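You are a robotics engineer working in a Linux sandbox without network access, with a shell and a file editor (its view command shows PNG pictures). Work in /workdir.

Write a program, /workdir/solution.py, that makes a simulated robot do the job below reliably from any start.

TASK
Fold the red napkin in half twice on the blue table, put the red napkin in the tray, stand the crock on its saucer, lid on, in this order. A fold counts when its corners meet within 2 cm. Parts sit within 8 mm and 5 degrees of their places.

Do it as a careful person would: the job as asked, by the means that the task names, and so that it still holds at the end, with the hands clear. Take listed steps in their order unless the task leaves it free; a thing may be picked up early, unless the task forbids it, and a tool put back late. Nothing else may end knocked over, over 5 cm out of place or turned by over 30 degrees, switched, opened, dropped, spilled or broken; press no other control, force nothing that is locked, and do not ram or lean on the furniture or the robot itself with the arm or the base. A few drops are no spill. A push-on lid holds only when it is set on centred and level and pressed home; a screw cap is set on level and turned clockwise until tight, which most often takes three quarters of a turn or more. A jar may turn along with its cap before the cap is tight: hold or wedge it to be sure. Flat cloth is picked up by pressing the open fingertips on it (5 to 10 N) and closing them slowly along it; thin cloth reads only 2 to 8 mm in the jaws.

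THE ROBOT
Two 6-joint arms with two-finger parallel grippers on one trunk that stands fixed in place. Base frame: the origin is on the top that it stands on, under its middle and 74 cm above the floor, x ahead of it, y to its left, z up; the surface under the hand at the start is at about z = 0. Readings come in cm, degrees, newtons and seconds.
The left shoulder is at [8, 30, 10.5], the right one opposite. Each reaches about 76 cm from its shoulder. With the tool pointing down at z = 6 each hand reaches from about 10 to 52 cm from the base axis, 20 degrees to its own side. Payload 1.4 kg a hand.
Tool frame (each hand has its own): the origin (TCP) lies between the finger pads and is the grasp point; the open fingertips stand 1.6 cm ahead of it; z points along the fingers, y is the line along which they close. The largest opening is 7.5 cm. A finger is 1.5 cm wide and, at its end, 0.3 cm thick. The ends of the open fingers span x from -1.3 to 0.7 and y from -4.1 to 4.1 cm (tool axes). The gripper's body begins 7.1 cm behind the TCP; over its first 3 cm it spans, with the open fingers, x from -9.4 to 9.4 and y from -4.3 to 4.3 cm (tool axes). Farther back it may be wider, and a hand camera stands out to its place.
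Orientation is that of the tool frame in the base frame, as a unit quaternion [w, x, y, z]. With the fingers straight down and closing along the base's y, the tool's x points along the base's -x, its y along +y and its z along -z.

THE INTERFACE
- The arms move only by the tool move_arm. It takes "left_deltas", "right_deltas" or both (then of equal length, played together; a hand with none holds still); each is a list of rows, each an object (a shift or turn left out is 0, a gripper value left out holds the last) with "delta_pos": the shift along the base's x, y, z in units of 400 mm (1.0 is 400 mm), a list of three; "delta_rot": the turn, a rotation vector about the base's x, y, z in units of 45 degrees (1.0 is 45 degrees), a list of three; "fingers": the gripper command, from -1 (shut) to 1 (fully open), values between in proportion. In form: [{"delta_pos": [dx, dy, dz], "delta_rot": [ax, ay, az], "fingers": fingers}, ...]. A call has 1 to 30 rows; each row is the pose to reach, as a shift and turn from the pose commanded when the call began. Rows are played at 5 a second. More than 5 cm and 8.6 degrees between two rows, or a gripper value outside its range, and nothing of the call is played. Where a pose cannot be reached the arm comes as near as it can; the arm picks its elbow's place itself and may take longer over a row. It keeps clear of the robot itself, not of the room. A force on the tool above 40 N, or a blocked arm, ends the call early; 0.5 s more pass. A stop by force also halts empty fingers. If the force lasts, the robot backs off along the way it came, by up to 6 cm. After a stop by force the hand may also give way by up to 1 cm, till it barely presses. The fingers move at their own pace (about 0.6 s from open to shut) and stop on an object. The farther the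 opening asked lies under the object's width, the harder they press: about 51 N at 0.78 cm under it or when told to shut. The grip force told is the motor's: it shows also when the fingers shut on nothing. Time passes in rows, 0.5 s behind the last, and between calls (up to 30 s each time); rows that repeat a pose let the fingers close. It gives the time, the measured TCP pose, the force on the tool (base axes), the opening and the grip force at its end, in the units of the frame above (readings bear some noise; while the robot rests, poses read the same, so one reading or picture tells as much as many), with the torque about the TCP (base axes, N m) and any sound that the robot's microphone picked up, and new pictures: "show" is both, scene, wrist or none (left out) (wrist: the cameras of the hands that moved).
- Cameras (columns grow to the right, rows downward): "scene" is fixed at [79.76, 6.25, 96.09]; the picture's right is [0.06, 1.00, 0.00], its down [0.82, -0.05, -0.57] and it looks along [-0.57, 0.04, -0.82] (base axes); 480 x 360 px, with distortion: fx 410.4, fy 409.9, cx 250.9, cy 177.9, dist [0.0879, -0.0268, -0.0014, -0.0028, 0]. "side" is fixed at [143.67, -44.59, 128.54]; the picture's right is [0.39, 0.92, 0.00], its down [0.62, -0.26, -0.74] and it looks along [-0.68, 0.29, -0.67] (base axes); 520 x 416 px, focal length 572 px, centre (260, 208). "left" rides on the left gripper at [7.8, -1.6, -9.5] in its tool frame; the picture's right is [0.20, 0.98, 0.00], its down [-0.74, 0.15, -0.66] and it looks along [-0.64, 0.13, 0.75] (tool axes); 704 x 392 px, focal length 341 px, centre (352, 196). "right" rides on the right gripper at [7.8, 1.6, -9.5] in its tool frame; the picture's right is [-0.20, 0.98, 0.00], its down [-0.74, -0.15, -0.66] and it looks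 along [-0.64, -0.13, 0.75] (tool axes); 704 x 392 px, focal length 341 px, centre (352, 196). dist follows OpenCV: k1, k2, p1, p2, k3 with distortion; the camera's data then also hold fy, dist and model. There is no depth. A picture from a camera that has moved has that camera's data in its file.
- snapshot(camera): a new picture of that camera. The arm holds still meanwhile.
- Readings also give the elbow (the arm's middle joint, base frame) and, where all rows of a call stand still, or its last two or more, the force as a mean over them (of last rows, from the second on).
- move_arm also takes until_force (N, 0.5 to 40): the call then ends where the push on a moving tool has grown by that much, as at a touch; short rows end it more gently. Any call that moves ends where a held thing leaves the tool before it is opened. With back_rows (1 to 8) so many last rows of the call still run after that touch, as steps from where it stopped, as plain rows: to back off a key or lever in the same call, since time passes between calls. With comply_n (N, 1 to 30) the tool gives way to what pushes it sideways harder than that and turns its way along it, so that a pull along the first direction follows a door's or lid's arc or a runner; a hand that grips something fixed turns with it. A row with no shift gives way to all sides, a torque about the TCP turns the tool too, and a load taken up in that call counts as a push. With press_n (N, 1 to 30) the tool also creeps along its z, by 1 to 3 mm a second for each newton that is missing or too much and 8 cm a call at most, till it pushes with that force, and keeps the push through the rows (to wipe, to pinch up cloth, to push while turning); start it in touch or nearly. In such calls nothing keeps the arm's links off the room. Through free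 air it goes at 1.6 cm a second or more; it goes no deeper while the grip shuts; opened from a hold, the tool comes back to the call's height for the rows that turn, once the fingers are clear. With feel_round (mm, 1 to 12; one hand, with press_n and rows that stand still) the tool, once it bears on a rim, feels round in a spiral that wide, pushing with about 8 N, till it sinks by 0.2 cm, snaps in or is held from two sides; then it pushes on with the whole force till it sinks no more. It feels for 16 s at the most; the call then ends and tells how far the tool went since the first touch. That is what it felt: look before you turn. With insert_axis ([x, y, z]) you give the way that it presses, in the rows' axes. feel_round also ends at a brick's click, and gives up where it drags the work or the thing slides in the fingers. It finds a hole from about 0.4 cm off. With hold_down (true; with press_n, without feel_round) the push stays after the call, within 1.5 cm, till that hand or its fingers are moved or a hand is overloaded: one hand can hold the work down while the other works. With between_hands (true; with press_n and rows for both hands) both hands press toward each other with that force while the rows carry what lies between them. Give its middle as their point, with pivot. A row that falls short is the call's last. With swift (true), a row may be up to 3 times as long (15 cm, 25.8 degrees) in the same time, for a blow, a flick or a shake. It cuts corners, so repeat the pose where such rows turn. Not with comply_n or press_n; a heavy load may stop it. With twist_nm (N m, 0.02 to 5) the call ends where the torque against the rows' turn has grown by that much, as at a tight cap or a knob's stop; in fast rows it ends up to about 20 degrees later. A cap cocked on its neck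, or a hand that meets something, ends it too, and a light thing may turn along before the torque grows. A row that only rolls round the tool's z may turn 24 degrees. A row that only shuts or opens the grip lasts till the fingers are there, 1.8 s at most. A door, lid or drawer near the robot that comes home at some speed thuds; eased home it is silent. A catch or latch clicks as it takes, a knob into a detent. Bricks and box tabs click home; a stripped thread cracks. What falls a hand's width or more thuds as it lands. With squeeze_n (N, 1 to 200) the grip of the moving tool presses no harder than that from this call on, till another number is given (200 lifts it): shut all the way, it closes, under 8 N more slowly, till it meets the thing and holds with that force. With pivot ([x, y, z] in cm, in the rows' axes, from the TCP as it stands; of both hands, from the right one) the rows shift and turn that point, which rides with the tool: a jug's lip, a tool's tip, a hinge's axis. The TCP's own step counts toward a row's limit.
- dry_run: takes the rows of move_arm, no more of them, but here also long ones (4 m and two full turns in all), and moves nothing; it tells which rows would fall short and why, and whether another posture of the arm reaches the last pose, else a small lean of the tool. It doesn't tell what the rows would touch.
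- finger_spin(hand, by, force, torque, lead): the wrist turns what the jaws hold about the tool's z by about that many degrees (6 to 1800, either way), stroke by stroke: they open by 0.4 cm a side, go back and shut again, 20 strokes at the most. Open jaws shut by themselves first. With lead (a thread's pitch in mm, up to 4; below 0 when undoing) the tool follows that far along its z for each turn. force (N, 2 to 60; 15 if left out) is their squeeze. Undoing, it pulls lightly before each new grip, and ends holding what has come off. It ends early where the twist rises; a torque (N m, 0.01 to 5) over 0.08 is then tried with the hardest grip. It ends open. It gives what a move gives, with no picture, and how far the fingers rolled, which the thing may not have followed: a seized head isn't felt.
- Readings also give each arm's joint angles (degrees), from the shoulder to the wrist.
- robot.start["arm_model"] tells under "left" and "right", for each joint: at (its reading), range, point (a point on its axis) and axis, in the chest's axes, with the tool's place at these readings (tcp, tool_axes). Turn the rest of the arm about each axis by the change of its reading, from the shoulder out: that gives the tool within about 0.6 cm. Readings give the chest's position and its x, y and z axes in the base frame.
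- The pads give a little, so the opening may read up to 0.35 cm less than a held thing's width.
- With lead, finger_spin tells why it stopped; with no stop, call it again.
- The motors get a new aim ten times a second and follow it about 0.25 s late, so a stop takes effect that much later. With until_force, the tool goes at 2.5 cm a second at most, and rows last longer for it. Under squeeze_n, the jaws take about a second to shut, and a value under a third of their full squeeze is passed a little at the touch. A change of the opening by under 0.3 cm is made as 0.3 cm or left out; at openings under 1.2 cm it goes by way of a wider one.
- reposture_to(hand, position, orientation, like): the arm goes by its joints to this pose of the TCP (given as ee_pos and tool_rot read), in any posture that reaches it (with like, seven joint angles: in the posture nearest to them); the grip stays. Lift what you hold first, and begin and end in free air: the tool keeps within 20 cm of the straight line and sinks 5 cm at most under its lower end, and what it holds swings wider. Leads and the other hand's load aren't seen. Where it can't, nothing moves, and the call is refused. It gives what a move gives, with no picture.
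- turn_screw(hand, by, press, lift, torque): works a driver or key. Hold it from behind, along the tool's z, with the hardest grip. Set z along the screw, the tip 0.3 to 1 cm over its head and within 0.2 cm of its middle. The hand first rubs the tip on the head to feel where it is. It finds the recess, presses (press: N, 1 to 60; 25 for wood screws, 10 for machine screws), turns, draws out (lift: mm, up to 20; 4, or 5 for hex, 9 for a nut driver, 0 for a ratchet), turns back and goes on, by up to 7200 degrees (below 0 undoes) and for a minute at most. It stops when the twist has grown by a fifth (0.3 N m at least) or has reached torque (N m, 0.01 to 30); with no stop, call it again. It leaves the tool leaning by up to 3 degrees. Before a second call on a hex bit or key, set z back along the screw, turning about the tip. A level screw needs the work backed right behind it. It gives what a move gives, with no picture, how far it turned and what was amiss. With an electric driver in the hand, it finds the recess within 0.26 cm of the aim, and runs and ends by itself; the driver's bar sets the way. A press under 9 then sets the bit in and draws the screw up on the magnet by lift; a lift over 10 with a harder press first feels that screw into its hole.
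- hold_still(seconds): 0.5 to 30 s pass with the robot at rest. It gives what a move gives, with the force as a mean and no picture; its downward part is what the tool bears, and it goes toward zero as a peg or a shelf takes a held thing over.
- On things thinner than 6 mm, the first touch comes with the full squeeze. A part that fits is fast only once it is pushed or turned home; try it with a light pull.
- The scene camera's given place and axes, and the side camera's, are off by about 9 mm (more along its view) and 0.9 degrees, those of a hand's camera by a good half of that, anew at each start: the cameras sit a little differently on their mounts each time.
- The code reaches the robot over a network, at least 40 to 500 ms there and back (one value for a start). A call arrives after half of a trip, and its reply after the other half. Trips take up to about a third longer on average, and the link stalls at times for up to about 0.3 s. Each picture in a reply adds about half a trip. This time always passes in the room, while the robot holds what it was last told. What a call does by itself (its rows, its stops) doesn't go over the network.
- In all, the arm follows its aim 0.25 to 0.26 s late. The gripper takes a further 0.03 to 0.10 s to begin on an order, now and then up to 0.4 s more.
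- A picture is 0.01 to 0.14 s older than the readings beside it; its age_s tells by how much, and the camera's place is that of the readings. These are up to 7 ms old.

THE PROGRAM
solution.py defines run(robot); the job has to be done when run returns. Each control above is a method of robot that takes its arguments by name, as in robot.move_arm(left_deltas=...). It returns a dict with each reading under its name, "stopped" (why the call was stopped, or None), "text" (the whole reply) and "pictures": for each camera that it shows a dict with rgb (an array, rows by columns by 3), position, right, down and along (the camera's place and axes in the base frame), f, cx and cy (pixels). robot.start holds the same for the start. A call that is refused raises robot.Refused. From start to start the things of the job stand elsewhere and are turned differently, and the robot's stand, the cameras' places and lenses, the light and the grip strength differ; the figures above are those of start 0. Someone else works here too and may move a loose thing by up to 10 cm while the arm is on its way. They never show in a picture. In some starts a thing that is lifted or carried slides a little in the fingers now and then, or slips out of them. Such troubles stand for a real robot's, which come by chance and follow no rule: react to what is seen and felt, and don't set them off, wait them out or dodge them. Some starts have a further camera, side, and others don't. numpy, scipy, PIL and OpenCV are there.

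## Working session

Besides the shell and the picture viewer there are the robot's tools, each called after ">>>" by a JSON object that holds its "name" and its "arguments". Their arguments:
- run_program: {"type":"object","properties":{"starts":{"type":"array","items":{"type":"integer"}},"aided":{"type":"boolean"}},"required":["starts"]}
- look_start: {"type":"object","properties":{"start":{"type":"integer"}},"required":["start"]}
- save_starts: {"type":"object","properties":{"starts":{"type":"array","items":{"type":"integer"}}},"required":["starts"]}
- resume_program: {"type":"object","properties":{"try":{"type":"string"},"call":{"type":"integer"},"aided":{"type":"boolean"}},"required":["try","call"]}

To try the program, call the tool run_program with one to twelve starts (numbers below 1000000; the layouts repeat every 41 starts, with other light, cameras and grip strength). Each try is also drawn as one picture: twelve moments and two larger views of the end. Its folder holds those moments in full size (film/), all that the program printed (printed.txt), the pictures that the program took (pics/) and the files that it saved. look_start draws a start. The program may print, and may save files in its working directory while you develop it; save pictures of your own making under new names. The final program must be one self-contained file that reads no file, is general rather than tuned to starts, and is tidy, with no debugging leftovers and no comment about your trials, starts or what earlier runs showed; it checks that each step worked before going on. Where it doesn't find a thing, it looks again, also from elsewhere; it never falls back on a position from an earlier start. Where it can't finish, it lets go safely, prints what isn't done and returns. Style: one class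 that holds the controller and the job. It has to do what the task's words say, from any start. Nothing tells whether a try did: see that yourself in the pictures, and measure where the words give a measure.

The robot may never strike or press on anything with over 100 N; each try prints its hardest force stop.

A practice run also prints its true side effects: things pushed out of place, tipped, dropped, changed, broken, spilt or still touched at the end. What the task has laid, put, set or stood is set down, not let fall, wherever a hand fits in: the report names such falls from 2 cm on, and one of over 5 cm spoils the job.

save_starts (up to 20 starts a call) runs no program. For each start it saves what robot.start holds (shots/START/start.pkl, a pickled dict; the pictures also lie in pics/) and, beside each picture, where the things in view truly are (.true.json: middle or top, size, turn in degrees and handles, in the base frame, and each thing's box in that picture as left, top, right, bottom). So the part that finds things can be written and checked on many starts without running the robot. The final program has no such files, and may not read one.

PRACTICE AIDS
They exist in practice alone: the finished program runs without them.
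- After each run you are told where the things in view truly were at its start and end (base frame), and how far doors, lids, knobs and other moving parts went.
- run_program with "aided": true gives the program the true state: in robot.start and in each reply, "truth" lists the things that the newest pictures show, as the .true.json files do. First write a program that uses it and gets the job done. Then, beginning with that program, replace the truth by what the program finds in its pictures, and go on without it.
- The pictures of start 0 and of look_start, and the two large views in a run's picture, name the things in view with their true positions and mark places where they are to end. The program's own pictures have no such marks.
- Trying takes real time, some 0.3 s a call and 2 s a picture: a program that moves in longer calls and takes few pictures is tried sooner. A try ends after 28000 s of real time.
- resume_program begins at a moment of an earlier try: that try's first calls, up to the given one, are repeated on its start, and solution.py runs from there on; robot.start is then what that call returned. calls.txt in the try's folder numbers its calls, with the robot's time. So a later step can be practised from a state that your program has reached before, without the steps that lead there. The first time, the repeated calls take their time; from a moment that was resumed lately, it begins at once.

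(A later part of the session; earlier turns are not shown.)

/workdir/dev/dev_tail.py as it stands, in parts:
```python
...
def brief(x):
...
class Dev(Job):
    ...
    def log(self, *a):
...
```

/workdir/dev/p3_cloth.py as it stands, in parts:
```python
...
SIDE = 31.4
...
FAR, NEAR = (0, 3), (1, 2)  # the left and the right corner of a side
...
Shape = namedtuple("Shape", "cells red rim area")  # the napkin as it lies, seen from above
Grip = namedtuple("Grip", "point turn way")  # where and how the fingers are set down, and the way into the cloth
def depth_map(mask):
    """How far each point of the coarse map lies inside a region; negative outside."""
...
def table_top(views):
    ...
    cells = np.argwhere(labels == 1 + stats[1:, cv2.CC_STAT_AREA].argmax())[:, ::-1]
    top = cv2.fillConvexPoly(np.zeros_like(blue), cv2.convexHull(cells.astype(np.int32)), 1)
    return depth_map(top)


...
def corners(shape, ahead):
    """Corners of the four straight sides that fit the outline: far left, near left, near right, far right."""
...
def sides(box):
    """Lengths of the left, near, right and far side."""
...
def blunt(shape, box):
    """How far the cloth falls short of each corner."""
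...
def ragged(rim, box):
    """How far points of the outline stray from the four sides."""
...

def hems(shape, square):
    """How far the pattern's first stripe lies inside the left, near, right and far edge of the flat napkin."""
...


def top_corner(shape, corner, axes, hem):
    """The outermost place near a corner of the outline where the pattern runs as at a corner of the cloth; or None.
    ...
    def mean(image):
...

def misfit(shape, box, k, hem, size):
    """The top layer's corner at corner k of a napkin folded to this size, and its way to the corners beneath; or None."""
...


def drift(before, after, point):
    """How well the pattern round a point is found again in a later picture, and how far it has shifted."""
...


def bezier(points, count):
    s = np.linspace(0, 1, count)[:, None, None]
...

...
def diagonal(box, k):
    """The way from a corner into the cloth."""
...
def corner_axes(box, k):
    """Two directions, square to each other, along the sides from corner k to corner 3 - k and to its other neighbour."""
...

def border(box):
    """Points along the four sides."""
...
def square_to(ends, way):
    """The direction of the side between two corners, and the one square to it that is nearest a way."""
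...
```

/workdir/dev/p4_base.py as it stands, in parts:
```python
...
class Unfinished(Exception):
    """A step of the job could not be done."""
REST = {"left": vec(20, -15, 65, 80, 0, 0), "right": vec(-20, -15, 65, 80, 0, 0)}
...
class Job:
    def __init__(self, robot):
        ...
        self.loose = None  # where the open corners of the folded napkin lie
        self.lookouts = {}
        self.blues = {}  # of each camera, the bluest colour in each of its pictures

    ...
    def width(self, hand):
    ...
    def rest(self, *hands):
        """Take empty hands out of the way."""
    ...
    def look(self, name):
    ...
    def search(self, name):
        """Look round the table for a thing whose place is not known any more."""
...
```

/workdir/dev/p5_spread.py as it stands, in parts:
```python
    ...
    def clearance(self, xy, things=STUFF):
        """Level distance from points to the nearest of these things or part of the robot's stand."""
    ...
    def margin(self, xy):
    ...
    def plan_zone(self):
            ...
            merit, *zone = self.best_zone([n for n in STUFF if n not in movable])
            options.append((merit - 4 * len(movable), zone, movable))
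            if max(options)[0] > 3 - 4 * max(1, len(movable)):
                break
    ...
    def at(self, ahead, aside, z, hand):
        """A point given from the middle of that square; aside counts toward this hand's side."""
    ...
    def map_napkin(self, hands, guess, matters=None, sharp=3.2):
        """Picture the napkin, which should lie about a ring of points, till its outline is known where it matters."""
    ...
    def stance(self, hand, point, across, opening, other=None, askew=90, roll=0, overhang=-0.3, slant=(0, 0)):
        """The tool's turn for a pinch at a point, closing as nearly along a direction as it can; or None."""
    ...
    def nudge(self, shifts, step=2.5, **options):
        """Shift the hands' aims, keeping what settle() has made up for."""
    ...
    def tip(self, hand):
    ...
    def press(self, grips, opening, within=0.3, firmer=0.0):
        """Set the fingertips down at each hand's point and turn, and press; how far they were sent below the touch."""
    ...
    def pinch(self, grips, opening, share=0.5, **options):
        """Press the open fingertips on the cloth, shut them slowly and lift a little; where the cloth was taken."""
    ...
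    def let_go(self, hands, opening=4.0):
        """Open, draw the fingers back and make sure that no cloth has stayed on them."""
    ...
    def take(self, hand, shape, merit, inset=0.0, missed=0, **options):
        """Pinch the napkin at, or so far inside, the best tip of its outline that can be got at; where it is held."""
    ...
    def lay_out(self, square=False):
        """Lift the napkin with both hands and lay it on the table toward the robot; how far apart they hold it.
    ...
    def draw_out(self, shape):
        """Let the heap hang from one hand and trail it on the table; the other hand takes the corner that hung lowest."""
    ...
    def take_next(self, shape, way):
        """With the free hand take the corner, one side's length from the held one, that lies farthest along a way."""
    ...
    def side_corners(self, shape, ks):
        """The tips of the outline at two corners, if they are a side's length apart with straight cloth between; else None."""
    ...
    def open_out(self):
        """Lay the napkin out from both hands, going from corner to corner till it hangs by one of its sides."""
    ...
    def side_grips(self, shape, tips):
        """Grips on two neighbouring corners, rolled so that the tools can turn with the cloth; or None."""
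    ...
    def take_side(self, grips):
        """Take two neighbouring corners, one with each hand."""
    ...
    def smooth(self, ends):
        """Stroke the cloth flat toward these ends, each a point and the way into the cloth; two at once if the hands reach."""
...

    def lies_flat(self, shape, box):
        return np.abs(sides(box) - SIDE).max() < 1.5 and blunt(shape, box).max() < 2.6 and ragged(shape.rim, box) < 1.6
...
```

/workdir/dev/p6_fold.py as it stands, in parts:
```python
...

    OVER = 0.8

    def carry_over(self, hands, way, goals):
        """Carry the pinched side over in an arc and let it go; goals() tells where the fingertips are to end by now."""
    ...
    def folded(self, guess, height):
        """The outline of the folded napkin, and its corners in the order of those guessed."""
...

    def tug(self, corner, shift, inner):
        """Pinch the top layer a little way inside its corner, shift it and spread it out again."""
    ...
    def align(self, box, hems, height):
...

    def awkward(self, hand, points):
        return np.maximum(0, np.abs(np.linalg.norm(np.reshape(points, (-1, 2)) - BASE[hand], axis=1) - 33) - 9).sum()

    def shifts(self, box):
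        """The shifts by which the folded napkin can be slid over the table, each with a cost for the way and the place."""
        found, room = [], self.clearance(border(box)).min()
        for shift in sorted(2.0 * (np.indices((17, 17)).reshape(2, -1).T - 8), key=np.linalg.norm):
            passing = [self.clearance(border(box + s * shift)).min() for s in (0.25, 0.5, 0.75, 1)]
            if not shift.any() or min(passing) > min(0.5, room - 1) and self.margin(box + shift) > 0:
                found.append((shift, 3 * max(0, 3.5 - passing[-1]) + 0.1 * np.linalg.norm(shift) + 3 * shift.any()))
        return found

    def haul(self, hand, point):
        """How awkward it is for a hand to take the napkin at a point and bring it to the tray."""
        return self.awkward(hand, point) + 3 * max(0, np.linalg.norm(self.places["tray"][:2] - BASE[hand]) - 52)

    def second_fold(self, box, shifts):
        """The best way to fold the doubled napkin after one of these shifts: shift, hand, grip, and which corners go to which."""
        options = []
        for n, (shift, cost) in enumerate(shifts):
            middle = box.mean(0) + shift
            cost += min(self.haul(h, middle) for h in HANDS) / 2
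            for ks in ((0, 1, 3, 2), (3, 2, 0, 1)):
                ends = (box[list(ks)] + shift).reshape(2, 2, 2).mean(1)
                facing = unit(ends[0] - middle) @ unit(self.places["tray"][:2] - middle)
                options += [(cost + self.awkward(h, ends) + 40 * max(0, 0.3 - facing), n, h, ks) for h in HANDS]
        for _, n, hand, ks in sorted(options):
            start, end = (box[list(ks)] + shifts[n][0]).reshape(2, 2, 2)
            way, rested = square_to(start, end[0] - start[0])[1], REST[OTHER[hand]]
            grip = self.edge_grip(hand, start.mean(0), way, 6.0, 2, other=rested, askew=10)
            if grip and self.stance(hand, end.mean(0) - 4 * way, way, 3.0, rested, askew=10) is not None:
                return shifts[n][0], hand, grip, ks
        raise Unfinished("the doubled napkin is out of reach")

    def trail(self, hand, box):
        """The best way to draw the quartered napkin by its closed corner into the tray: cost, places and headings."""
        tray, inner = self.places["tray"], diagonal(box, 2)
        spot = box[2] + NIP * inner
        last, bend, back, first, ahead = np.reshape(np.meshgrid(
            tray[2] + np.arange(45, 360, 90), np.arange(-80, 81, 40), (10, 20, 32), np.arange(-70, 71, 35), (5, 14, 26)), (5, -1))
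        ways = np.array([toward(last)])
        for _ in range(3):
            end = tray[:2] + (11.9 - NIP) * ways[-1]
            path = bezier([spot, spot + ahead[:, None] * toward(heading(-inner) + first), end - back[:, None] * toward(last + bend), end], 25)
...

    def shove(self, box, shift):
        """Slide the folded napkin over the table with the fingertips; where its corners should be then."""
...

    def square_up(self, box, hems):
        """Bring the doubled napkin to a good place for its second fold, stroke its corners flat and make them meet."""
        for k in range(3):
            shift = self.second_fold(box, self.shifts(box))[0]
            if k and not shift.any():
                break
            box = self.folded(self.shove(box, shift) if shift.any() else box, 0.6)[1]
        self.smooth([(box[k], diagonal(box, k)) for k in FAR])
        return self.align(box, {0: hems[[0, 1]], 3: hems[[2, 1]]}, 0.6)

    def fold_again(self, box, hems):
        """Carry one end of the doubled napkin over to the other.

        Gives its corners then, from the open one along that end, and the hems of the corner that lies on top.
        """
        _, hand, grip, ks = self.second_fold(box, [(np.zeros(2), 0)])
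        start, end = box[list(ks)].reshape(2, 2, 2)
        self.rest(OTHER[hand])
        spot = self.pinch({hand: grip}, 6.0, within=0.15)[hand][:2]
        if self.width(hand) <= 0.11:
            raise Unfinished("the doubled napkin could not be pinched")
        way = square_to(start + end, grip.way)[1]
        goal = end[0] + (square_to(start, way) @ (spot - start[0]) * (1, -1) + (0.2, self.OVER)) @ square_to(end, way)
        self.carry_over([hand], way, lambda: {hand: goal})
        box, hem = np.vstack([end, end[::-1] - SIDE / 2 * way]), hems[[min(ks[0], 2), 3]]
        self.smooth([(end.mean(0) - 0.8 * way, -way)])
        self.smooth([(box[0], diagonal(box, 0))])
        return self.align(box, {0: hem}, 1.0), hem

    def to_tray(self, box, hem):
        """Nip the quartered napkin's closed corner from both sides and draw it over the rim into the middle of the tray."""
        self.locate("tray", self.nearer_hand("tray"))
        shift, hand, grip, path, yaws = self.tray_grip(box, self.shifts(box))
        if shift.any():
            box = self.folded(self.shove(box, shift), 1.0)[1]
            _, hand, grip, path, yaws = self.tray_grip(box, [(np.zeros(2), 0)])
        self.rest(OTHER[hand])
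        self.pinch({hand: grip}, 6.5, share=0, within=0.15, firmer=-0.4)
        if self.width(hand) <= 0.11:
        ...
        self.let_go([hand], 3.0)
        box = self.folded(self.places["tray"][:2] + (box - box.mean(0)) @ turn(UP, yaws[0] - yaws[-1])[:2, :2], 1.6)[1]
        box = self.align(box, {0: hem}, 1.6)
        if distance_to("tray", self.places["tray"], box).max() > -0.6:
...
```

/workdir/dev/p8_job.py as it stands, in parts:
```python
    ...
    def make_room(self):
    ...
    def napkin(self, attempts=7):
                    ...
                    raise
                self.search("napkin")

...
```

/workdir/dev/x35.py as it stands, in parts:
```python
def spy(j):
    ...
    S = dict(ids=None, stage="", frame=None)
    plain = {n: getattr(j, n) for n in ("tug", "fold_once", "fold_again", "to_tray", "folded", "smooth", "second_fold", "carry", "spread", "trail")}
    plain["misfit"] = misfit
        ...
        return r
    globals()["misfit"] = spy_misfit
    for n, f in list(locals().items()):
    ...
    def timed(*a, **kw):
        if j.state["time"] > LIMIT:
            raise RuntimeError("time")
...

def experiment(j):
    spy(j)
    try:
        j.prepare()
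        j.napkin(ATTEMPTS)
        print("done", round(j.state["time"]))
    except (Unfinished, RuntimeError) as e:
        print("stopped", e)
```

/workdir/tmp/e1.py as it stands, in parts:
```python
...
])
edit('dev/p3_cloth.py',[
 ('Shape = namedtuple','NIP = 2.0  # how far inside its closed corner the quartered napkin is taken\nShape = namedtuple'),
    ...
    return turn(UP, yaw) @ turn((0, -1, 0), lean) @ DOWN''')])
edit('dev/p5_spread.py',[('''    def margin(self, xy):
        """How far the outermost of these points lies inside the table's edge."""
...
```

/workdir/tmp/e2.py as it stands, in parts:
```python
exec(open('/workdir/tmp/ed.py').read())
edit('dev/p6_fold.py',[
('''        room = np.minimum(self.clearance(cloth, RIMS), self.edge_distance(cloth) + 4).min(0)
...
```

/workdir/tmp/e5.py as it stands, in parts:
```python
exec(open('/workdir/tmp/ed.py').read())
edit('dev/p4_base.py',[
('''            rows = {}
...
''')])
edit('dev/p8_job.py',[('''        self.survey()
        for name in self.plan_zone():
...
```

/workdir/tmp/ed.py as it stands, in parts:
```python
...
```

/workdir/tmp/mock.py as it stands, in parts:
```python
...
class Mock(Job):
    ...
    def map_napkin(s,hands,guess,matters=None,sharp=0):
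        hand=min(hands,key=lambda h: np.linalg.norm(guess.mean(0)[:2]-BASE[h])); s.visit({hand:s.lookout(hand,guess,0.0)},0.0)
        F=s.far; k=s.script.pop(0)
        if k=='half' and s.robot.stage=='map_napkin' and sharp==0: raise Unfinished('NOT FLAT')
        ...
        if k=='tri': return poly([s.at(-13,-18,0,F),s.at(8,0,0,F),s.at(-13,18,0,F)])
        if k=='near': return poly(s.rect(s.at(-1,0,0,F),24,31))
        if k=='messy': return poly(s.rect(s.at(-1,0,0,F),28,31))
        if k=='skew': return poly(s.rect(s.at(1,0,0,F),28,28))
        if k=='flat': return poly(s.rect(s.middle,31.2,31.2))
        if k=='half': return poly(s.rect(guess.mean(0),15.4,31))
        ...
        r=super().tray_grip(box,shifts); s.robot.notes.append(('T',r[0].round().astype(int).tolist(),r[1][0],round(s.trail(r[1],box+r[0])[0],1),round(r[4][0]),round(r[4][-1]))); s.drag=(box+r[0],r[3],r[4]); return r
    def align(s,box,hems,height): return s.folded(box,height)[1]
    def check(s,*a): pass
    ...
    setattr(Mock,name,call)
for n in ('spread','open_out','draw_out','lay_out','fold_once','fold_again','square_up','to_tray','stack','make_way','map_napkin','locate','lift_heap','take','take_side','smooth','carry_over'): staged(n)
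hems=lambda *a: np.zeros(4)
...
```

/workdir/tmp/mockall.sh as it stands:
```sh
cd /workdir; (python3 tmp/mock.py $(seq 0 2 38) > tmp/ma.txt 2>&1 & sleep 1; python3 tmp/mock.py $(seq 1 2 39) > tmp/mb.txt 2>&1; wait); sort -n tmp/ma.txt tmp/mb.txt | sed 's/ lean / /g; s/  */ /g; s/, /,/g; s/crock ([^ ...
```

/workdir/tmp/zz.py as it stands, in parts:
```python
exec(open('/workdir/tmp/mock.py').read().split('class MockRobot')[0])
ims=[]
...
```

```bash
cd /workdir; cat > tmp/e61.py <<'EOF'
exec(open('/workdir/tmp/ed.py').read())
between('dev/p3_cloth.py','def misfit(','def drift(','''def misfit(shape, box, k, hem):
    """How far apart the corners lie that should meet at corner k of the folded napkin; infinite if the top one is not seen."""
    top, lengths = top_corner(shape, box[k], corner_axes(box, k), hem), sides(box)
    if top is None:
        return math.inf
    # Where the outline is too long for the folds, the top layer sticks out and hides the corners beneath.
    if lengths[1] > 0.75 * SIDE:
        hidden = 0, 1.6 * (lengths[min(k, 2)] - 15.8)
    else:
        hidden = 1.6 * (lengths[[1, 3]].mean() - 15.3), lengths[0] - 16
    return np.linalg.norm(np.maximum(np.abs(top - 0.2), hidden))


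''')
edit('dev/p3_cloth.py',[('''def bezier(''','''def followed(before, after, points):
    """Where points of the cloth have got to between two pictures; None if none of them is found again."""
    found = [drift(before, after, p) for p in points]
    fit, shift = max(found, key=lambda f: f[0])
    return points + [s if f > 0.8 and np.linalg.norm(s - shift) < 2.2 else shift for f, s in found] if fit > 0.8 else None


def bezier('''),
('''def border(box):''','''def over_corner(box, k, angle=45):
    """The end of a stroke that passes over corner k at an angle to the side toward corner 3 - k, and the way into the cloth."""
    inner = toward(angle) @ corner_axes(box, k)
    return box[k] + 1.3 * (diagonal(box, k) - inner), inner


def border(box):'''),
('''    top = cv2.fillConvexPoly(np.zeros_like(blue), cv2.convexHull(cells.astype(np.int32)), 1)
    return depth_map(top)''','''    top = cv2.fillConvexPoly(np.zeros_like(blue), cv2.convexHull(cells.astype(np.int32)), 1)
    return depth_map(cv2.erode(top, np.ones((1, 7), np.uint8)))''')])

edit('dev/p6_fold.py',[('''    OVER = 0.8

''','')])
between('dev/p6_fold.py','    def tug(','    def awkward(','''    def check_fold(self, box, hems, height, limit):
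        """See that the corners meet where the top layer's hems are given, stroking them if not; the outline's corners."""
        size, limit = np.tile(vec(1, len(hems)) * SIDE / 2, 2), limit + self.lenience
        for angle in (15, 75, None):
            shape, box = self.folded(box, height)
            misshapen = max(np.abs(sides(box) - size).max() - 0.6, ragged(shape.rim, box))
            apart = [k for k, hem in hems.items() if misfit(shape, box, k, hem) > limit]
            if not apart and misshapen < max(1.6, limit + 0.2):
                return box
            if misshapen > 4.5 or angle is None:
                raise Unfinished("the napkin's corners do not meet")
            self.smooth([over_corner(box, k, angle) for k in apart or hems])

    def fold_once(self, square, grips):
        """Carry the near corners of the flat napkin over to the far ones, which the pinch draws along a little."""
        def goals():
            found = followed(before, self.look("scene"), square[list(FAR)])
            ends.extend([] if found is None else [found])
            if not ends:
                raise Unfinished("the napkin has left its place")
            return {h: ends[-1].mean(0) + (side * span / 2 + aside, -2.75) @ square_to(ends[-1], way) for h, side in zip(HANDS, (1, -1))}
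        way, ends = unit(square[0] + square[3] - square[1] - square[2]), []
        # The top layer will lie inside the second fold, which pushes it out at the end nearer the tray.
        aside = math.copysign(0.4, (square[0] - square[3]) @ (square.mean(0) - self.places["tray"][:2]))
        self.rest(*HANDS)
        before = self.look("scene")
        self.take_side(grips)
        span = np.linalg.norm(self.tip("left") - self.tip("right"))
        if span < SIDE - 4.5:
            raise Unfinished("the napkin was not taken by its corners")
        self.carry_over(HANDS, way, goals)
        self.loose = ends[-1]
        return ends[-1][[0, 0, 1, 1]] - np.outer((0, 1, 1, 0), SIDE / 2 * square_to(ends[-1], way)[1])

''')
between('dev/p6_fold.py','    def shifts(','    def haul(','')
between('dev/p6_fold.py','    def shove(','    def to_tray(','''    def square_up(self, box, hems):
        """Bring the doubled napkin to a good place for its second fold, stroke its corners flat and check them."""
        box = self.folded(self.shove(box, self.second_fold(box, self.shifts(box))[0]), 0.6)[1]
        for angle in (75, 45):
            self.smooth([over_corner(box, k, angle) for k in FAR])
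        for again in (True, False):
            box = self.check_fold(box, {0: hems[[0, 1]], 3: hems[[2, 1]]}, 0.6, 1.25)
            shift = self.second_fold(box, self.shifts(box))[0]
            if not again or not shift.any():
                return box
            box = self.shove(box, shift)

    def fold_again(self, box, hems):
        """Carry one end of the doubled napkin over to the other.

        Gives its corners then, from the open one along that end, and the hems of the corner that lies on top.
        """
        def goals():
            found = followed(before, self.look("scene"), ends[0])
            ends.extend([] if found is None else [found])
            return {hand: ends[-1][0] + inset @ square_to(ends[-1], way)}
        _, hand, grip, ks = self.second_fold(box, [(np.zeros(2), 0)])
        start, *ends = box[list(ks)].reshape(2, 2, 2)
        self.rest(*HANDS)
        before = self.look("scene")
        spot = self.pinch({hand: grip}, 6.0, within=0.15)[hand][:2]
        if self.width(hand) <= 0.11:
            raise Unfinished("the doubled napkin could not be pinched")
        way = square_to(start + ends[0], grip.way)[1]
        inset = square_to(start, way) @ (spot - start[0]) * (1, -1) + (0.4, 0.15)
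        self.carry_over([hand], way, goals)
        box, hem = np.vstack([ends[-1], ends[-1][::-1] - SIDE / 2 * way]), hems[[min(ks[0], 2), 3]]
        self.loose = box[:1]
        self.smooth([(box[:2].mean(0) - 1.3 * way, -way)])
        self.smooth([over_corner(box - 0.5 * way, 0)])
        return self.check_fold(box, {0: hem}, 1.0, 1.65), hem

''')
edit('dev/p6_fold.py',[("box = self.align(box, {0: hem}, 1.6)","box = self.check_fold(box, {0: hem}, 1.6, 1.8)"),
("""        box = self.folded(self.places["tray"][:2] + (box - box.mean(0)) @ turn(UP, yaws[0] - yaws[-1])[:2, :2], 1.6)[1]
""","""        box = self.places["tray"][:2] + (box - box.mean(0)) @ turn(UP, yaws[0] - yaws[-1])[:2, :2]
""")])
between('dev/p5_spread.py','    def lies_flat(',None,'''    def shifts(self, box):
        """The shifts by which the napkin can be slid over the table, each with a cost for the way and the place."""
        found, room = [], self.clearance(border(box)).min()
        for shift in sorted(2.0 * (np.indices((17, 17)).reshape(2, -1).T - 8), key=np.linalg.norm):
            passing = [self.clearance(border(box + s * shift)).min() for s in (0.25, 0.5, 0.75, 1)]
            if not shift.any() or min(passing) > min(0.5, room - 1) and self.margin(box + shift) > 0:
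                found.append((shift, 3 * max(0, 3.5 - passing[-1]) + 0.1 * np.linalg.norm(shift) + 3 * shift.any()))
        return found

    def shove(self, box, shift):
        """Slide the napkin over the table with the fingertips; where its corners should be then."""
        middle, way = box.mean(0), unit(shift)
        point = middle + 0.55 * np.linalg.norm(max(border(box) - middle, key=lambda p: unit(p) @ way)) * way
        for hand in sorted(HANDS, key=lambda h: self.awkward(h, [point, point + shift])) if shift.any() else ():
            R = self.stance(hand, point, way, 1.3, REST[OTHER[hand]])
            if R is not None:
                self.rest(OTHER[hand])
                depth = self.press({hand: Grip(point, R, way)}, 1.3)[hand]
                self.nudge({hand: vec(*(shift + 2 * way), 0)}, step=1.2)  # the arm gives before the cloth begins to slide
                self.nudge({hand: (7 + depth) * UP})
                return box + shift
        return box

    def into_reach(self, shape, box, tips):
        """The best short shift of the napkin after which the hands get at two of its corners; or None."""
        def works(shift):
            return self.side_grips(Shape(shape.cells + shift, shape.red, shape.rim + shift, shape.area), {h: tips[h] + shift for h in HANDS})
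        shifts = [shift for shift, _ in sorted(self.shifts(box), key=lambda s: s[1]) if 3 < np.linalg.norm(shift) < 8.5]
        return next((shift for shift in shifts if works(shift) and works(0.6 * shift)), None)

    def flatten(self, guess):
        """Map the napkin and, if it lies open, stroke its curled corners flat; its outline and corners."""
        for limit in (1.0, 1.4, math.inf):
            shape = self.map_napkin(HANDS, guess)
            box = corners(shape, self.axes[:, 0])
            curled, guess = blunt(shape, box) > limit, ring(box.mean(0), 19, 0.3)
            if not curled.any() or not lies_open(shape, box):
                return shape, box
            for ks in (FAR, NEAR):
                self.smooth([over_corner(box, k) for k in ks if curled[k]])

    def spread(self):
        """Lay the napkin out flat; its outline, its corners and the grips for its first fold."""
        guess, last, shoves = ring(self.places["napkin"], 11, 0.3), NEAR, 0
        for k in range(12):
            shape, box = self.flatten(guess)
            if self.disturbed:
                self.make_room()
                continue
            # A corner that is tucked under on the far side would be hidden by the folds.
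            flat = lies_open(shape, box) and blunt(shape, box[list(FAR)]).max() < 1.25 + 0.07 * k
            order = [NEAR, FAR] if flat or last == FAR else [FAR]
            tips = {ks: self.side_corners(shape, ks) for ks in order}
            grips = {ks: tips[ks] and self.side_grips(shape, tips[ks]) for ks in order}
            if flat and grips[NEAR]:
                return shape, box, grips[NEAR]
            shift = self.into_reach(shape, box, tips[order[0]]) if tips[order[0]] and not grips[order[0]] and shoves < 2 else None
            if shift is not None:
                guess, shoves = ring(self.shove(box, shift).mean(0), 19, 0.3), shoves + 1
                continue
            guess, last, shoves = ring(self.middle, 19, 0.3), next((ks for ks in order if grips[ks]), None), 0
            if last:
                self.take_side(grips[last])
                self.lay_out(square=True)
                self.let_go(HANDS, 3.0)
                continue
            if shape.area > 650:
                across = unit((self.at(0, -1, 0, self.far) - self.middle)[:2])
                self.rest(self.near)
                self.take(self.far, shape, lambda rim: rim @ (0.5 * self.axes[:2, 0] - across))
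                self.take_next(shape, across)
            else:
                self.draw_out(shape)
            self.open_out()
        raise Unfinished("the napkin would not lie flat")
''')
edit('dev/p3_cloth.py',[('''def hems(shape, square):''','''def lies_open(shape, box):
    return np.abs(sides(box) - SIDE).max() < 1.5 and blunt(shape, box).max() < 2.6 and ragged(shape.rim, box) < 1.6


def hems(shape, square):''')])
edit('dev/p5_spread.py',[("merit - 4 * len(movable)","merit - 2.5 * len(movable)"),("3 - 4 * max(1, len(movable))","3 - 2.5 * max(1, len(movable))")])
edit('dev/p4_base.py',[('''        self.lookouts = {}
''','''        self.lenience = 0.0  # by how much the checks of the folds have been eased
        self.lookouts = {}
''')])
edit('dev/p8_job.py',[('''                self.search("napkin")''','''                self.lenience = min(0.4, self.lenience + 0.1)
                self.search("napkin")''')])
EOF
python3 tmp/e61.py; grep -n "def ring" -A6 dev/p*.py; grep -n "MAP_STEP\s*,\|MAP_STEP =" dev/p*.py | head -3; python3 tmp/undef.py
```

```text
dev/p2_vision.py:96:def ring(middle, radius, z=0.0):
dev/p2_vision.py-97-    a = np.linspace(0, 2 * np.pi, 48, endpoint=False)
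dev/p2_vision.py-98-    return np.c_[middle[0] + radius * np.cos(a), middle[1] + radius * np.sin(a), np.full(48, z)]
dev/p2_vision.py-99-
dev/p2_vision.py-100-
dev/p2_vision.py-101-def outline(name, place):
dev/p2_vision.py-102-    """Points round a thing's rim; place is its foot's x, y and z or, of the tray, x, y, turn and excess length."""
dev/p2_vision.py:93:MAP_ORIGIN, MAP_STEP, MAP_SHAPE = (-12.0, -100.0), 0.5, (200, 400)
dev/p2_vision.py:114:    points = plane(MAP_ORIGIN, MAP_STEP, MAP_SHAPE, z)
dev/p2_vision.py:146:    xy = plane(MAP_ORIGIN, MAP_STEP, MAP_SHAPE, 0)[..., :2]
attrs set()
unused ['pairs', '__getattr__']
```

```bash
cd /workdir; timeout 200 python3 tmp/f3.py '060_*' | cut -c1-200; cat > tmp/mf.py <<'EOF'
exec(open('/workdir/tmp/rep.py').read())
np.set_printoptions(precision=1)
for d in sorted(glob.glob('runs/'+sys.argv[1])):
    T=trace(d[5:]); shape=None; out=[]
    for t in T:
        if t[0]=='shape': shape=Shape(*t[2])
        if t[0]=='ev' and t[2]=='misfit':
            m=t[3]; C=m['C'][m['ids']]; box=m['box']; k=m['k']
            if m['stage']=='doubled': true=np.linalg.norm((C[k]-C[k^1])[:2])
            else: true=np.linalg.norm(C[:,None,:2]-C[None,:,:2],axis=2).max()
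            out.append(f"{m['stage'][0]}{k} {misfit(shape,box,k,m['hem']):.1f}/{true:.1f}")
    print(d[-4:],' '.join(out))
EOF
timeout 300 python3 tmp/mf.py '060_*'
```

```text
1846 A before [-2.  -0.1] unstroked [-1.  0.] BCD [-0.1  0.1] [-1.6 -0.7] [-0.5 -1.1] box [-1.6 -0.8] [-2.1 15.4] [14.7 14.8] [14.1 -1.2] top [-0.8 -1.2]
1849 A before [-1.6 -0.9] unstroked [-0.5 -0.5] BCD [ 0.4 -0.3] [-3.2 -0.1] [-2.4  0.1] box [-2.9 -0.3] [-3.4 15.6] [14.2 15.2] [14.1 -0.9] top [-2.3 -0.2]
1868 A before [ 0.6 -0.1] unstroked [ 1.5 -0.1] BCD [ 0.1 -0.3] [-2.7 -0.1] [-0.7  0.8] box [-2.9 -0.4] [-2.5 15.5] [13.4 16.2] [14.   0.1] top [-2.8  1.3]
1871 A before [ 0.4 -1. ] unstroked [ 0.9 -0.8] BCD [-0.7  0.3] [-1.4  0.2] [-0.7 -0.4] box [-1.5 -0.5] [-1.6 15.8] [14.7 15.2] [14.2 -0.7] top [-0.9 -0.4]
1874 A before [ 2.1 -1. ] unstroked [ 2.2 -0.7] BCD [ 0.4 -0.3] [-1.   0.7] [0.2 0.4] box [-1.3 -0.4] [-0.9 15.6] [14.5 16.3] [15.3  0. ] top [-0.1  0.1]
1846 d0 0.5/0.4 d3 0.4/0.3 d0 0.6/0.3 d3 0.4/0.4 d0 0.6/0.4 d3 0.4/0.4 d0 0.2/0.6 d3 0.5/0.4 q0 1.6/1.7 q0 3.9/1.4
1849 d0 0.2/0.2 d3 0.3/0.4 q0 3.2/3.7 q0 4.0/3.7 q0 3.8/3.5 q0 3.3/5.8 q0 inf/6.3 q0 inf/7.5
1851 
1852 
1855 d0 0.6/2.1 d3 0.6/0.4
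1861 d0 2.4/3.9 d3 0.9/0.6 d0 6.1/3.0 d3 0.3/0.4 d0 2.5/2.8 d3 1.2/1.4 d0 4.1/3.1 d3 1.4/1.4 d0 1.4/1.8 d3 1.1/1.2
1862 
1868 d0 0.0/0.3 d3 0.3/0.2 q0 2.3/2.8 q0 1.3/2.3 q0 1.4/2.3 q0 1.2/3.3 q0 1.1/4.1 q0 1.7/5.0
1871 d0 0.5/0.2 d3 0.2/0.7 q0 1.2/1.4 t0 0.3/1.3
1874 d0 0.2/0.4 d3 0.7/0.5 q0 1.2/1.7 q0 0.8/3.3 t0 1.1/3.3
1878 
1882 d0 0.4/0.7 d3 1.6/1.7 d0 0.6/0.9 d3 4.9/1.9 d0 0.6/0.9 d3 4.0/1.3 d0 0.4/1.3 d3 inf/1.6 d0 0.3/1.3 d3 inf/1.6 d0 0.4/1.3 d3 2.7/1.6
```

```bash
cd /workdir; cat > tmp/e62.py <<'EOF'
exec(open('/workdir/tmp/ed.py').read())
edit('dev/p6_fold.py',[("box[:2].mean(0) - 1.3 * way","box[:2].mean(0) - way"),("over_corner(box - 0.5 * way, 0)","over_corner(box, 0)")])
edit('tmp/mock.py',[("def align(s,box,hems,height): return s.folded(box,height)[1]","def check_fold(s,box,hems,height,limit): return s.folded(box,height)[1]\n    def make_way(s,name): s.robot.notes.append(('MAKEWAY',name)); super().make_way(name)\n    def shove(s,box,shift):\n        r=super().shove(box,shift)\n        if shift.any() and (r is box or s.robot.stage=='spread'): s.robot.notes.append(('NOSHOVE' if r is box else 'SHOVE',shift.tolist())); s.off=shift*(s.robot.stage=='spread'); s.script.insert(0,s.lastk) if s.robot.stage=='spread' else 0\n        return r\n    off=np.zeros(2)\n    def lay_out(s,square=False): s.off=np.zeros(2); return super().lay_out(square)"),
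("F=s.far; k=s.script.pop(0)","F=s.far; k=s.lastk=s.script.pop(0); o=vec(*s.off,0)"),
("s.rect(s.at(-1,0,0,F),24,31)","s.rect(s.at(-1,0,0,F)+o,24,31)"),("s.rect(s.at(-1,0,0,F),28,31)","s.rect(s.at(-1,0,0,F)+o,28,31)"),("s.rect(s.middle,31.2,31.2)","s.rect(s.middle+o,31.2,31.2)"),
("'spread','open_out'","'spread','flatten','open_out'")])
s=open('/workdir/dev/x35.py').read()
s=s.replace('("tug", "fold_once"','("fold_once"')
a=s.index("    def tug("); b=s.index("    globals()")
s=s[:a]+'''    def spy_misfit(shape, box, k, hem):
        r = plain["misfit"](shape, box, k, hem)
        if j.truth and S["ids"]:
            ev(j, "misfit", box=box, k=k, hem=hem, found=r, **S)
        j.log("P  misfit", k, f"{r:.2f}", "top", top_corner(shape, box[k], corner_axes(box, k), hem), "sides", np.round(sides(box), 1), f"ragged {ragged(shape.rim, box):.1f}")
        return r

    def spy_followed(before, after, points):
        r = plain["followed"](before, after, points)
        j.log("followed", None if r is None else brief(r - points))
        return r
    plain["followed"] = followed
    globals()["followed"] = spy_followed
'''+s[b:]
s=s.replace('if j.state["time"] > LIMIT:','if j.truth and j.state["time"] > LIMIT:')
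s=s[:s.index("def experiment")]+'''def experiment(j):
    spy(j)
    try:
        j.do()
        print("end", round(j.state["time"]))
    except RuntimeError as e:
        print("stopped", e)


'''
open('/workdir/dev/x36.py','w').write(s)
EOF
python3 tmp/e62.py; timeout 550 bash tmp/mockall.sh
```

```text
0 [37.5 11.5] 0 l room 3.7 t 334 cpu 6  carry_2 [17,26]; f2 [-12,2] l; f2 [0,0] l; carry_1 [22]; T [0,0] l 5.7 135 48; to_tra1 [1];  
1 [ 32.5 -27.5] 5 r room 3.6 t 326 cpu 7 open_out self left;  carry_2 [35,14]; f2 [0,0] r; carry_1 [30]; T [0,0] r 5.0 140 133; to_tra1 [1];  
2 [32. 12.5] 0 l room 4.2 t 336 cpu 6  take_side self left; carry_2 [22,23]; f2 [-8,0] l; f2 [0,0] l; carry_1 [22]; T [0,0] l 5.3 135 133; to_tra1 [1];  
3 [33. 9.5] 0 l room 2.9 t 335 cpu 6  carry_2 [19,22]; f2 [-12,0] l; f2 [0,0] l; carry_1 [20]; T [0,0] l 7.5 135 131; to_tra1 [1];  
4 [33. 9.] -5 l room 1.8 t 334 cpu 6  carry_2 [15,22]; f2 [-8,0] l; f2 [0,0] l; carry_1 [21]; T [0,0] l 5.2 130 135; to_tra1 [1];  stack self right; 
5 [37. 13.5] 0 l room 4.1 t 325 cpu 7  carry_2 [16,28]; f2 [-8,4] l; f2 [0,0] l; carry_1 [25]; T [0,0] l 4.9 135 47; to_tra1 [1];  
6 [31. 30.] -5 l room 3.5 t 343 cpu 12 MAKEWAY lid;   spread self right; carry_2 [15,31]; f2 [0,0] l; carry_1 [30]; T [0,0] l 4.9 130 135; to_tra1 [1];  
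7 [38. 16.5] 0 l room 0.9 t 355 cpu 9  carry_2 [17,32]; f2 [-16,0] lWRONG; f2 [-2,-2] l; f2 [0,0] l; carry_1 [25]; T [0,0] l 7.3 135 47; to_tra1 [1];  
8 [ 31.5 -27.5] 5 r room 3.6 t 334 cpu 7 lay_out self left;  carry_2 [33,15]; f2 [0,0] r; carry_1 [30]; T [0,0] r 5.1 140 132; to_tra1 [1];  
9 [37.5 0. ] 0 l room 4.0 t 337 cpu 6  carry_2 [20,20]; f2 [-16,-8] r; f2 [0,0] r; carry_1 [30]; T [0,0] l 11.8 135 128; to_tra1 [1];  
10 [ 33. -21.] 0 r room 3.4 t 319 cpu 6  carry_2 [31,13]; f2 [0,0] r; carry_1 [30]; T [0,0] r 4.1 135 133; to_tra1 [9];  
11 [38. 0.] 0 l room 3.5 t 333 cpu 6  carry_2 [21,20]; f2 [-16,-6] r; f2 [0,0] r; carry_1 [30]; T [0,0] l 12.3 135 128; to_tra1 [1];  
12 [37.5 12. ] 0 l room 0.1 t 365 cpu 9 spread NOGRIP; SHOVE [4.0,0.0];  carry_2 [17,28]; f2 [-16,0] lWRONG; f2 [-4,-4] l; f2 [0,0] l; carry_1 [19]; T [0,0] l 8.6 135 49; to_tra1 [1];  
13 [38.5 13.5] 0 l room 2.8 t 330 cpu 6  carry_2 [16,30]; f2 [-10,4] l; f2 [0,0] l; carry_1 [25]; T [0,0] l 4.8 135 48; to_tra1 [1];  
14 [32.5 21.5] 0 l room 3.8 t 347 cpu 9 MAKEWAY lid;   carry_2 [12,32]; f2 [0,0] l; carry_1 [27]; T [0,0] l 5.2 135 133; to_tra1 [1];  
15 [33.5 9. ] 0 l room 2.9 t 337 cpu 6  carry_2 [19,22]; f2 [-12,0] l; f2 [0,0] l; carry_1 [19]; T [0,0] l 6.5 135 132; to_tra1 [1];  stack self right; 
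16 [30. -1.] 0 r room 3.2 t 337 cpu 6  carry_2 [22,22]; f2 [-12,0] r; f2 [0,0] r; carry_1 [31]; T [0,0] l 7.7 135 48; to_tra1 [1];  
17 [ 32.5 -15.5] 0 r room 3.9 t 397 cpu 10 MAKEWAY crock;   take_side self right; carry_2 [25,18]; f2 [-10,0] r; f2 [0,0] r; carry_1 [30]; T [0,0] l 42.2 135 129; to_tra1 [1];  
18 [ 35.5 -18.5] 0 r room 0.6 t 320 cpu 8  spread NOGRIP; carry_2 [31,16]; f2 [0,0] rWRONG; carry_1 [25]; T [0,0] r 11.4 -135 -237; to_tra1 [1];  
19 [30.5 16. ] 0 l room 0.8 t 192 cpu 7 UNFINISHED map_napkin NOT FLAT map_napkin < open_out < spread < fold_and_store < <module>  spread NOGRIP;
20 [34.5 18.5] -5 l room 3.6 t 357 cpu 9 MAKEWAY lid;   carry_2 [12,27]; f2 [-4,0] l; f2 [0,0] l; carry_1 [26]; T [0,0] l 32.2 130 83; to_tra1 [29];  stack self left; 
21 [30. 1.] 0 l room 1.2 t 333 cpu 5  carry_2 [22,22]; f2 [0,-6] r; f2 [0,0] r; carry_1 [30]; T [0,0] l 4.7 135 133; to_tra1 [1];  
22 [33. 9.] 0 l room 3.3 t 338 cpu 6  carry_2 [19,22]; f2 [-12,0] l; f2 [0,0] l; carry_1 [19]; T [0,0] l 7.3 135 131; to_tra1 [1];  
23 [31.5 2. ] 0 l room 4.3 t 357 cpu 6 MAKEWAY lid;   carry_2 [21,21]; f2 [-10,6] l; f2 [0,0] l; carry_1 [18]; T [0,0] l 6.2 135 132; to_tra1 [1];  
24 [ 32.5 -21.5] 0 r room 3.9 t 321 cpu 6  carry_2 [31,13]; f2 [0,0] r; carry_1 [30]; T [0,0] r 4.2 135 132; to_tra1 [9];  
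25 [29. 7.5] 0 l room 2.7 t 339 cpu 6  spread gap 1.8; carry_2 [22,22]; f2 [-4,6] l; f2 [0,0] l; carry_1 [22]; T [0,0] l 4.6 135 134; to_tra1 [1];  
26 [37. 3.5] 0 l room 3.8 t 340 cpu 6  carry_2 [19,21]; f2 [-14,-14] r; f2 [0,0] r; carry_1 [30]; T [0,0] l 8.1 135 130; to_tra1 [1];  
27 [34. 9.5] 0 l room 2.4 t 341 cpu 6  carry_2 [19,22]; f2 [-12,-2] l; f2 [0,0] l; carry_1 [18]; T [0,0] l 5.6 135 133; to_tra1 [1];  
28 [35.5 1. ] 0 l room 4.0 t 335 cpu 6  carry_2 [20,20]; f2 [-16,-6] r; f2 [0,0] r; carry_1 [31]; T [0,0] l 10.8 135 46; to_tra1 [1];  
29 [33.5 -9. ] 0 r room 2.8 t 380 cpu 7  carry_2 [22,18]; f2 [-12,-2] r; f2 [0,0] r; carry_1 [30]; T [6,10] l 43.7 135 131; T [0,0] l 43.7 135 131; to_tra1 [1];  
30 [36.5 0. ] 0 l room 4.0 t 338 cpu 6  carry_2 [20,20]; f2 [-16,-10] r; f2 [0,0] r; carry_1 [30]; T [0,0] l 12.1 135 127; to_tra1 [1];  
31 [ 32. -27.] 5 r room 3.0 t 332 cpu 6 lay_out self left; open_out self left;  carry_2 [34,15]; f2 [0,0] r; carry_1 [30]; T [0,0] r 5.0 140 133; to_tra1 [1];  
32 [ 38. -18.5] 0 r room 0.5 t 390 cpu 10  carry_2 [26,17]; f2 [-12,-4] r; f2 [0,0] r; carry_1 [30]; T [0,16] l 33.8 135 134; T [0,0] l 33.8 135 134; to_tra1 [1];  
33 [33.5 10. ] 0 l room 2.4 t 341 cpu 6  carry_2 [18,22]; f2 [-10,-2] l; f2 [0,0] l; carry_1 [18]; T [0,0] l 5.5 135 132; to_tra1 [1];  
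34 [39.5 -4.5] 0 r room 1.9 t 334 cpu 6  carry_2 [24,17]; f2 [-14,-6] r; f2 [0,0] r; carry_1 [30]; T [0,0] l 7.1 135 132; to_tra1 [1];  
35 [ 32.5 -21.5] 0 r room 3.8 t 321 cpu 6  carry_2 [31,13]; f2 [0,0] r; carry_1 [30]; T [0,0] r 4.2 135 132; to_tra1 [9];  
36 [33.5 8.5] 0 l room 2.7 t 338 cpu 5  carry_2 [19,22]; f2 [-12,0] l; f2 [0,0] l; carry_1 [19]; T [0,0] l 6.3 135 132; to_tra1 [1];  
37 [36.5 18. ] -5 l room 3.4 t 329 cpu 6  carry_2 [16,29]; f2 [-6,0] l; f2 [0,0] l; carry_1 [26]; T [0,0] l 4.2 130 48; to_tra1 [1];  
38 [30. 33.5] 0 l room 3.6 t 320 cpu 9  carry_2 [14,42]; f2 [0,0] l; carry_1 [30]; T [0,0] l 4.8 135 133; to_tra1 [1];  
39 [39. 5.] 0 l room 2.3 t 336 cpu 5  carry_2 [19,21]; f2 [-14,-2] l; f2 [0,0] l; carry_1 [17]; T [0,0] l 6.1 135 48; to_tra1 [1];  
```

```bash
cd /workdir; cat > tmp/d19.py <<'EOF'
import sys; sys.argv=sys.argv[:1]+sys.argv[1:]
__name__='x'
exec(open('/workdir/tmp/mock.py').read())
ims=[]
for s in map(int,sys.argv[1:]):
    r=MockRobot(); j=Mock(r); fake_places(j,s); j.prepare()
    print(s,j.middle,{n:j.places[n] for n in STUFF},[ (m,np.round(j.best_zone([n for n in STUFF if n not in m]),1)) for m in ((),('lid',),('crock',),('lid','crock'))])
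    for name,P in (('near',j.rect(j.at(-1,0,0,j.far),24,31)),('messy',j.rect(j.at(-1,0,0,j.far),28,31)),('flat',j.rect(j.middle,31.2,31.2))):
        shape=poly(P); box=corners(shape,j.axes[:,0])
        for ks in (FAR,NEAR):
            tips=j.side_corners(shape,ks)
            if not tips: continue
            g=[j.edge_grip(h,tips[h],inward(shape,tips[h]),4.0,other=REST[OTHER[h]],askew=50,roll=j.roll(h)) is not None for h in HANDS]
            print(' ',name,ks,[t.round() .tolist() for t in tips.values()],g,bool(j.side_grips(shape,tips)),len(j.shifts(box)),None if all(g) else j.into_reach(shape,box,tips))
    xy,room=j.room(STUFF); im=np.clip(128+room*25,0,255).astype(np.uint8); im=np.dstack([im]*3).copy()
    cv2.polylines(im,[((np.array(j.rect(j.middle,31.2,31.2))[:,:2]-MAP_ORIGIN)/MAP_STEP).astype(np.int32)[:,::-1]],True,(255,0,0),1)
    ims.append(im[:150,60:340][::-1,::-1])
montage(ims,2,1.6)
EOF
rm -f tmp/m.png; timeout 300 python3 tmp/d19.py 19 12 18 7 32 25
```

```text
19 [30.5 16.   0. ] {'saucer': array([32. , -7.4,  0. ]), 'lid': array([  8. , -13.1,   0. ]), 'crock': array([ 20.7, -34.2,   0. ]), 'tray': array([28. , 45. , 90. , -0.5])} [((), array([-1.8, 30.5, 16. ,  0. ])), (('lid',), array([-1.8, 30.5, 16. ,  0. ])), (('crock',), array([-1.8, 30.5, 16. ,  0. ])), (('lid', 'crock'), array([-1.8, 30.5, 16. ,  0. ]))]
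  near (0, 3) [[42.0, 32.0], [42.0, 0.0]] [True, True] True 5 None
  near (1, 2) [[18.0, 32.0], [18.0, 0.0]] [True, True] True 5 None
  messy (0, 3) [[44.0, 32.0], [44.0, 0.0]] [True, True] True 3 None
  messy (1, 2) [[16.0, 32.0], [16.0, 0.0]] [False, True] False 3 None
  flat (0, 3) [[46.0, 32.0], [46.0, 0.0]] [False, False] False 3 [-4.  0.]
  flat (1, 2) [[15.0, 32.0], [15.0, 0.0]] [False, True] False 3 None
12 [37.5 12.   0. ] {'saucer': array([ 40.1, -10.7,   0. ]), 'lid': array([ 12.1, -10.9,   0. ]), 'crock': array([ 36.5, -37.1,   0. ]), 'tray': array([38. , 40. , 90. , -0.5])} [((), array([-0.6, 37.5, 12. ,  0. ])), (('lid',), array([-0.6, 37.5, 12. ,  0. ])), (('crock',), array([-0.6, 37.5, 12. ,  0. ])), (('lid', 'crock'), array([-0.6, 37.5, 12. ,  0. ]))]
  near (0, 3) [[48.0, 28.0], [48.0, -4.0]] [False, True] False 11 [4. 0.]
  near (1, 2) [[24.0, 28.0], [24.0, -4.0]] [True, True] True 11 None
  messy (0, 3) [[50.0, 28.0], [50.0, -4.0]] [True, True] True 9 None
  messy (1, 2) [[22.0, 28.0], [22.0, -4.0]] [True, True] True 9 None
  flat (0, 3) [[53.0, 28.0], [53.0, -4.0]] [True, True] True 8 None
  flat (1, 2) [[22.0, 28.0], [22.0, -4.0]] [True, True] True 8 None
18 [ 35.5 -18.5   0. ] {'saucer': array([ 36.2, -41.7,   0. ]), 'lid': array([ 15. , -49.9,   0. ]), 'crock': array([  5.5, -66.3,   0. ]), 'tray': array([33. , 10. , 90. , -0.5])} [((), array([ -0.8,  35.5, -18.5,   0. ])), (('lid',), array([ -0.8,  35.5, -18.5,   0. ])), (('crock',), array([ -0.8,  35.5, -18.5,   0. ])), (('lid', 'crock'), array([ -0.8,  35.5, -18.5,   0. ]))]
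  near (0, 3) [[46.0, -3.0], [46.0, -34.0]] [True, True] True 8 None
  near (1, 2) [[22.0, -3.0], [22.0, -34.0]] [True, True] True 8 None
  messy (0, 3) [[48.0, -3.0], [48.0, -34.0]] [True, True] True 6 None
  messy (1, 2) [[20.0, -3.0], [20.0, -34.0]] [True, True] True 6 None
  flat (0, 3) [[51.0, -3.0], [51.0, -34.0]] [False, False] False 5 [-4.  0.]
  flat (1, 2) [[20.0, -3.0], [20.0, -34.0]] [True, True] True 5 None
7 [38.  16.5  0. ] {'saucer': array([42.6, -7.2,  0. ]), 'lid': array([ 17. , -13.8,   0. ]), 'crock': array([ 29.2, -28.7,   0. ]), 'tray': array([38. , 45. , 90. , -0.5])} [((), array([-0. , 38. , 16.5,  0. ])), (('lid',), array([-0. , 38. , 16.5,  0. ])), (('crock',), array([-0. , 38. , 16.5,  0. ])), (('lid', 'crock'), array([-0. , 38. , 16.5,  0. ]))]
  near (0, 3) [[49.0, 32.0], [49.0, 1.0]] [True, True] True 13 None
  near (1, 2) [[25.0, 32.0], [25.0, 1.0]] [True, True] True 13 None
  messy (0, 3) [[51.0, 32.0], [51.0, 1.0]] [True, True] True 9 None
  messy (1, 2) [[23.0, 32.0], [23.0, 1.0]] [True, True] True 9 None
  flat (0, 3) [[54.0, 32.0], [54.0, 1.0]] [True, True] True 6 None
  flat (1, 2) [[22.0, 32.0], [22.0, 1.0]] [True, True] True 6 None
32 [ 38.  -18.5   0. ] {'saucer': array([42.3,  4.7,  0. ]), 'lid': array([15.1, 15.7,  0. ]), 'crock': array([ 16.6, -11. ,   0. ]), 'tray': array([38. , 65. , 90. , -0.5])} [((), array([ -0.9,  38. , -18.5,   0. ])), (('lid',), array([ -0.9,  38. , -18.5,   0. ])), (('crock',), array([  1.6,  35.5, -21. ,   0. ])), (('lid', 'crock'), array([  1.6,  35.5, -21. ,   0. ]))]
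  near (0, 3) [[49.0, -3.0], [49.0, -34.0]] [True, True] True 15 None
  near (1, 2) [[25.0, -3.0], [25.0, -34.0]] [True, True] True 15 None
  messy (0, 3) [[51.0, -3.0], [51.0, -34.0]] [True, True] True 9 None
  messy (1, 2) [[23.0, -3.0], [23.0, -34.0]] [True, True] True 9 None
  flat (0, 3) [[54.0, -3.0], [54.0, -34.0]] [True, True] True 3 None
  flat (1, 2) [[22.0, -3.0], [22.0, -34.0]] [True, True] True 3 None
25 [29.   7.5  0. ] {'saucer': array([ 34.5, -17.8,   0. ]), 'lid': array([  7.9, -14.6,   0. ]), 'crock': array([ 28.2, -38.7,   0. ]), 'tray': array([28. , 45. , 90. , -0.5])} [((), array([ 1. , 29. ,  7.5,  0. ])), (('lid',), array([ 1. , 29. ,  7.5,  0. ])), (('crock',), array([ 1. , 29. ,  7.5,  0. ])), (('lid', 'crock'), array([ 1. , 29. ,  7.5,  0. ]))]
  near (0, 3) [[40.0, 23.0], [40.0, -8.0]] [True, True] True 30 None
  near (1, 2) [[16.0, 23.0], [16.0, -8.0]] [True, True] True 30 None
  messy (0, 3) [[42.0, 23.0], [42.0, -8.0]] [True, True] True 18 None
  messy (1, 2) [[14.0, 23.0], [14.0, -8.0]] [True, True] True 18 None
  flat (0, 3) [[44.0, 23.0], [44.0, -8.0]] [True, True] True 11 None
  flat (1, 2) [[14.0, 23.0], [14.0, -8.0]] [True, True] True 11 None
```

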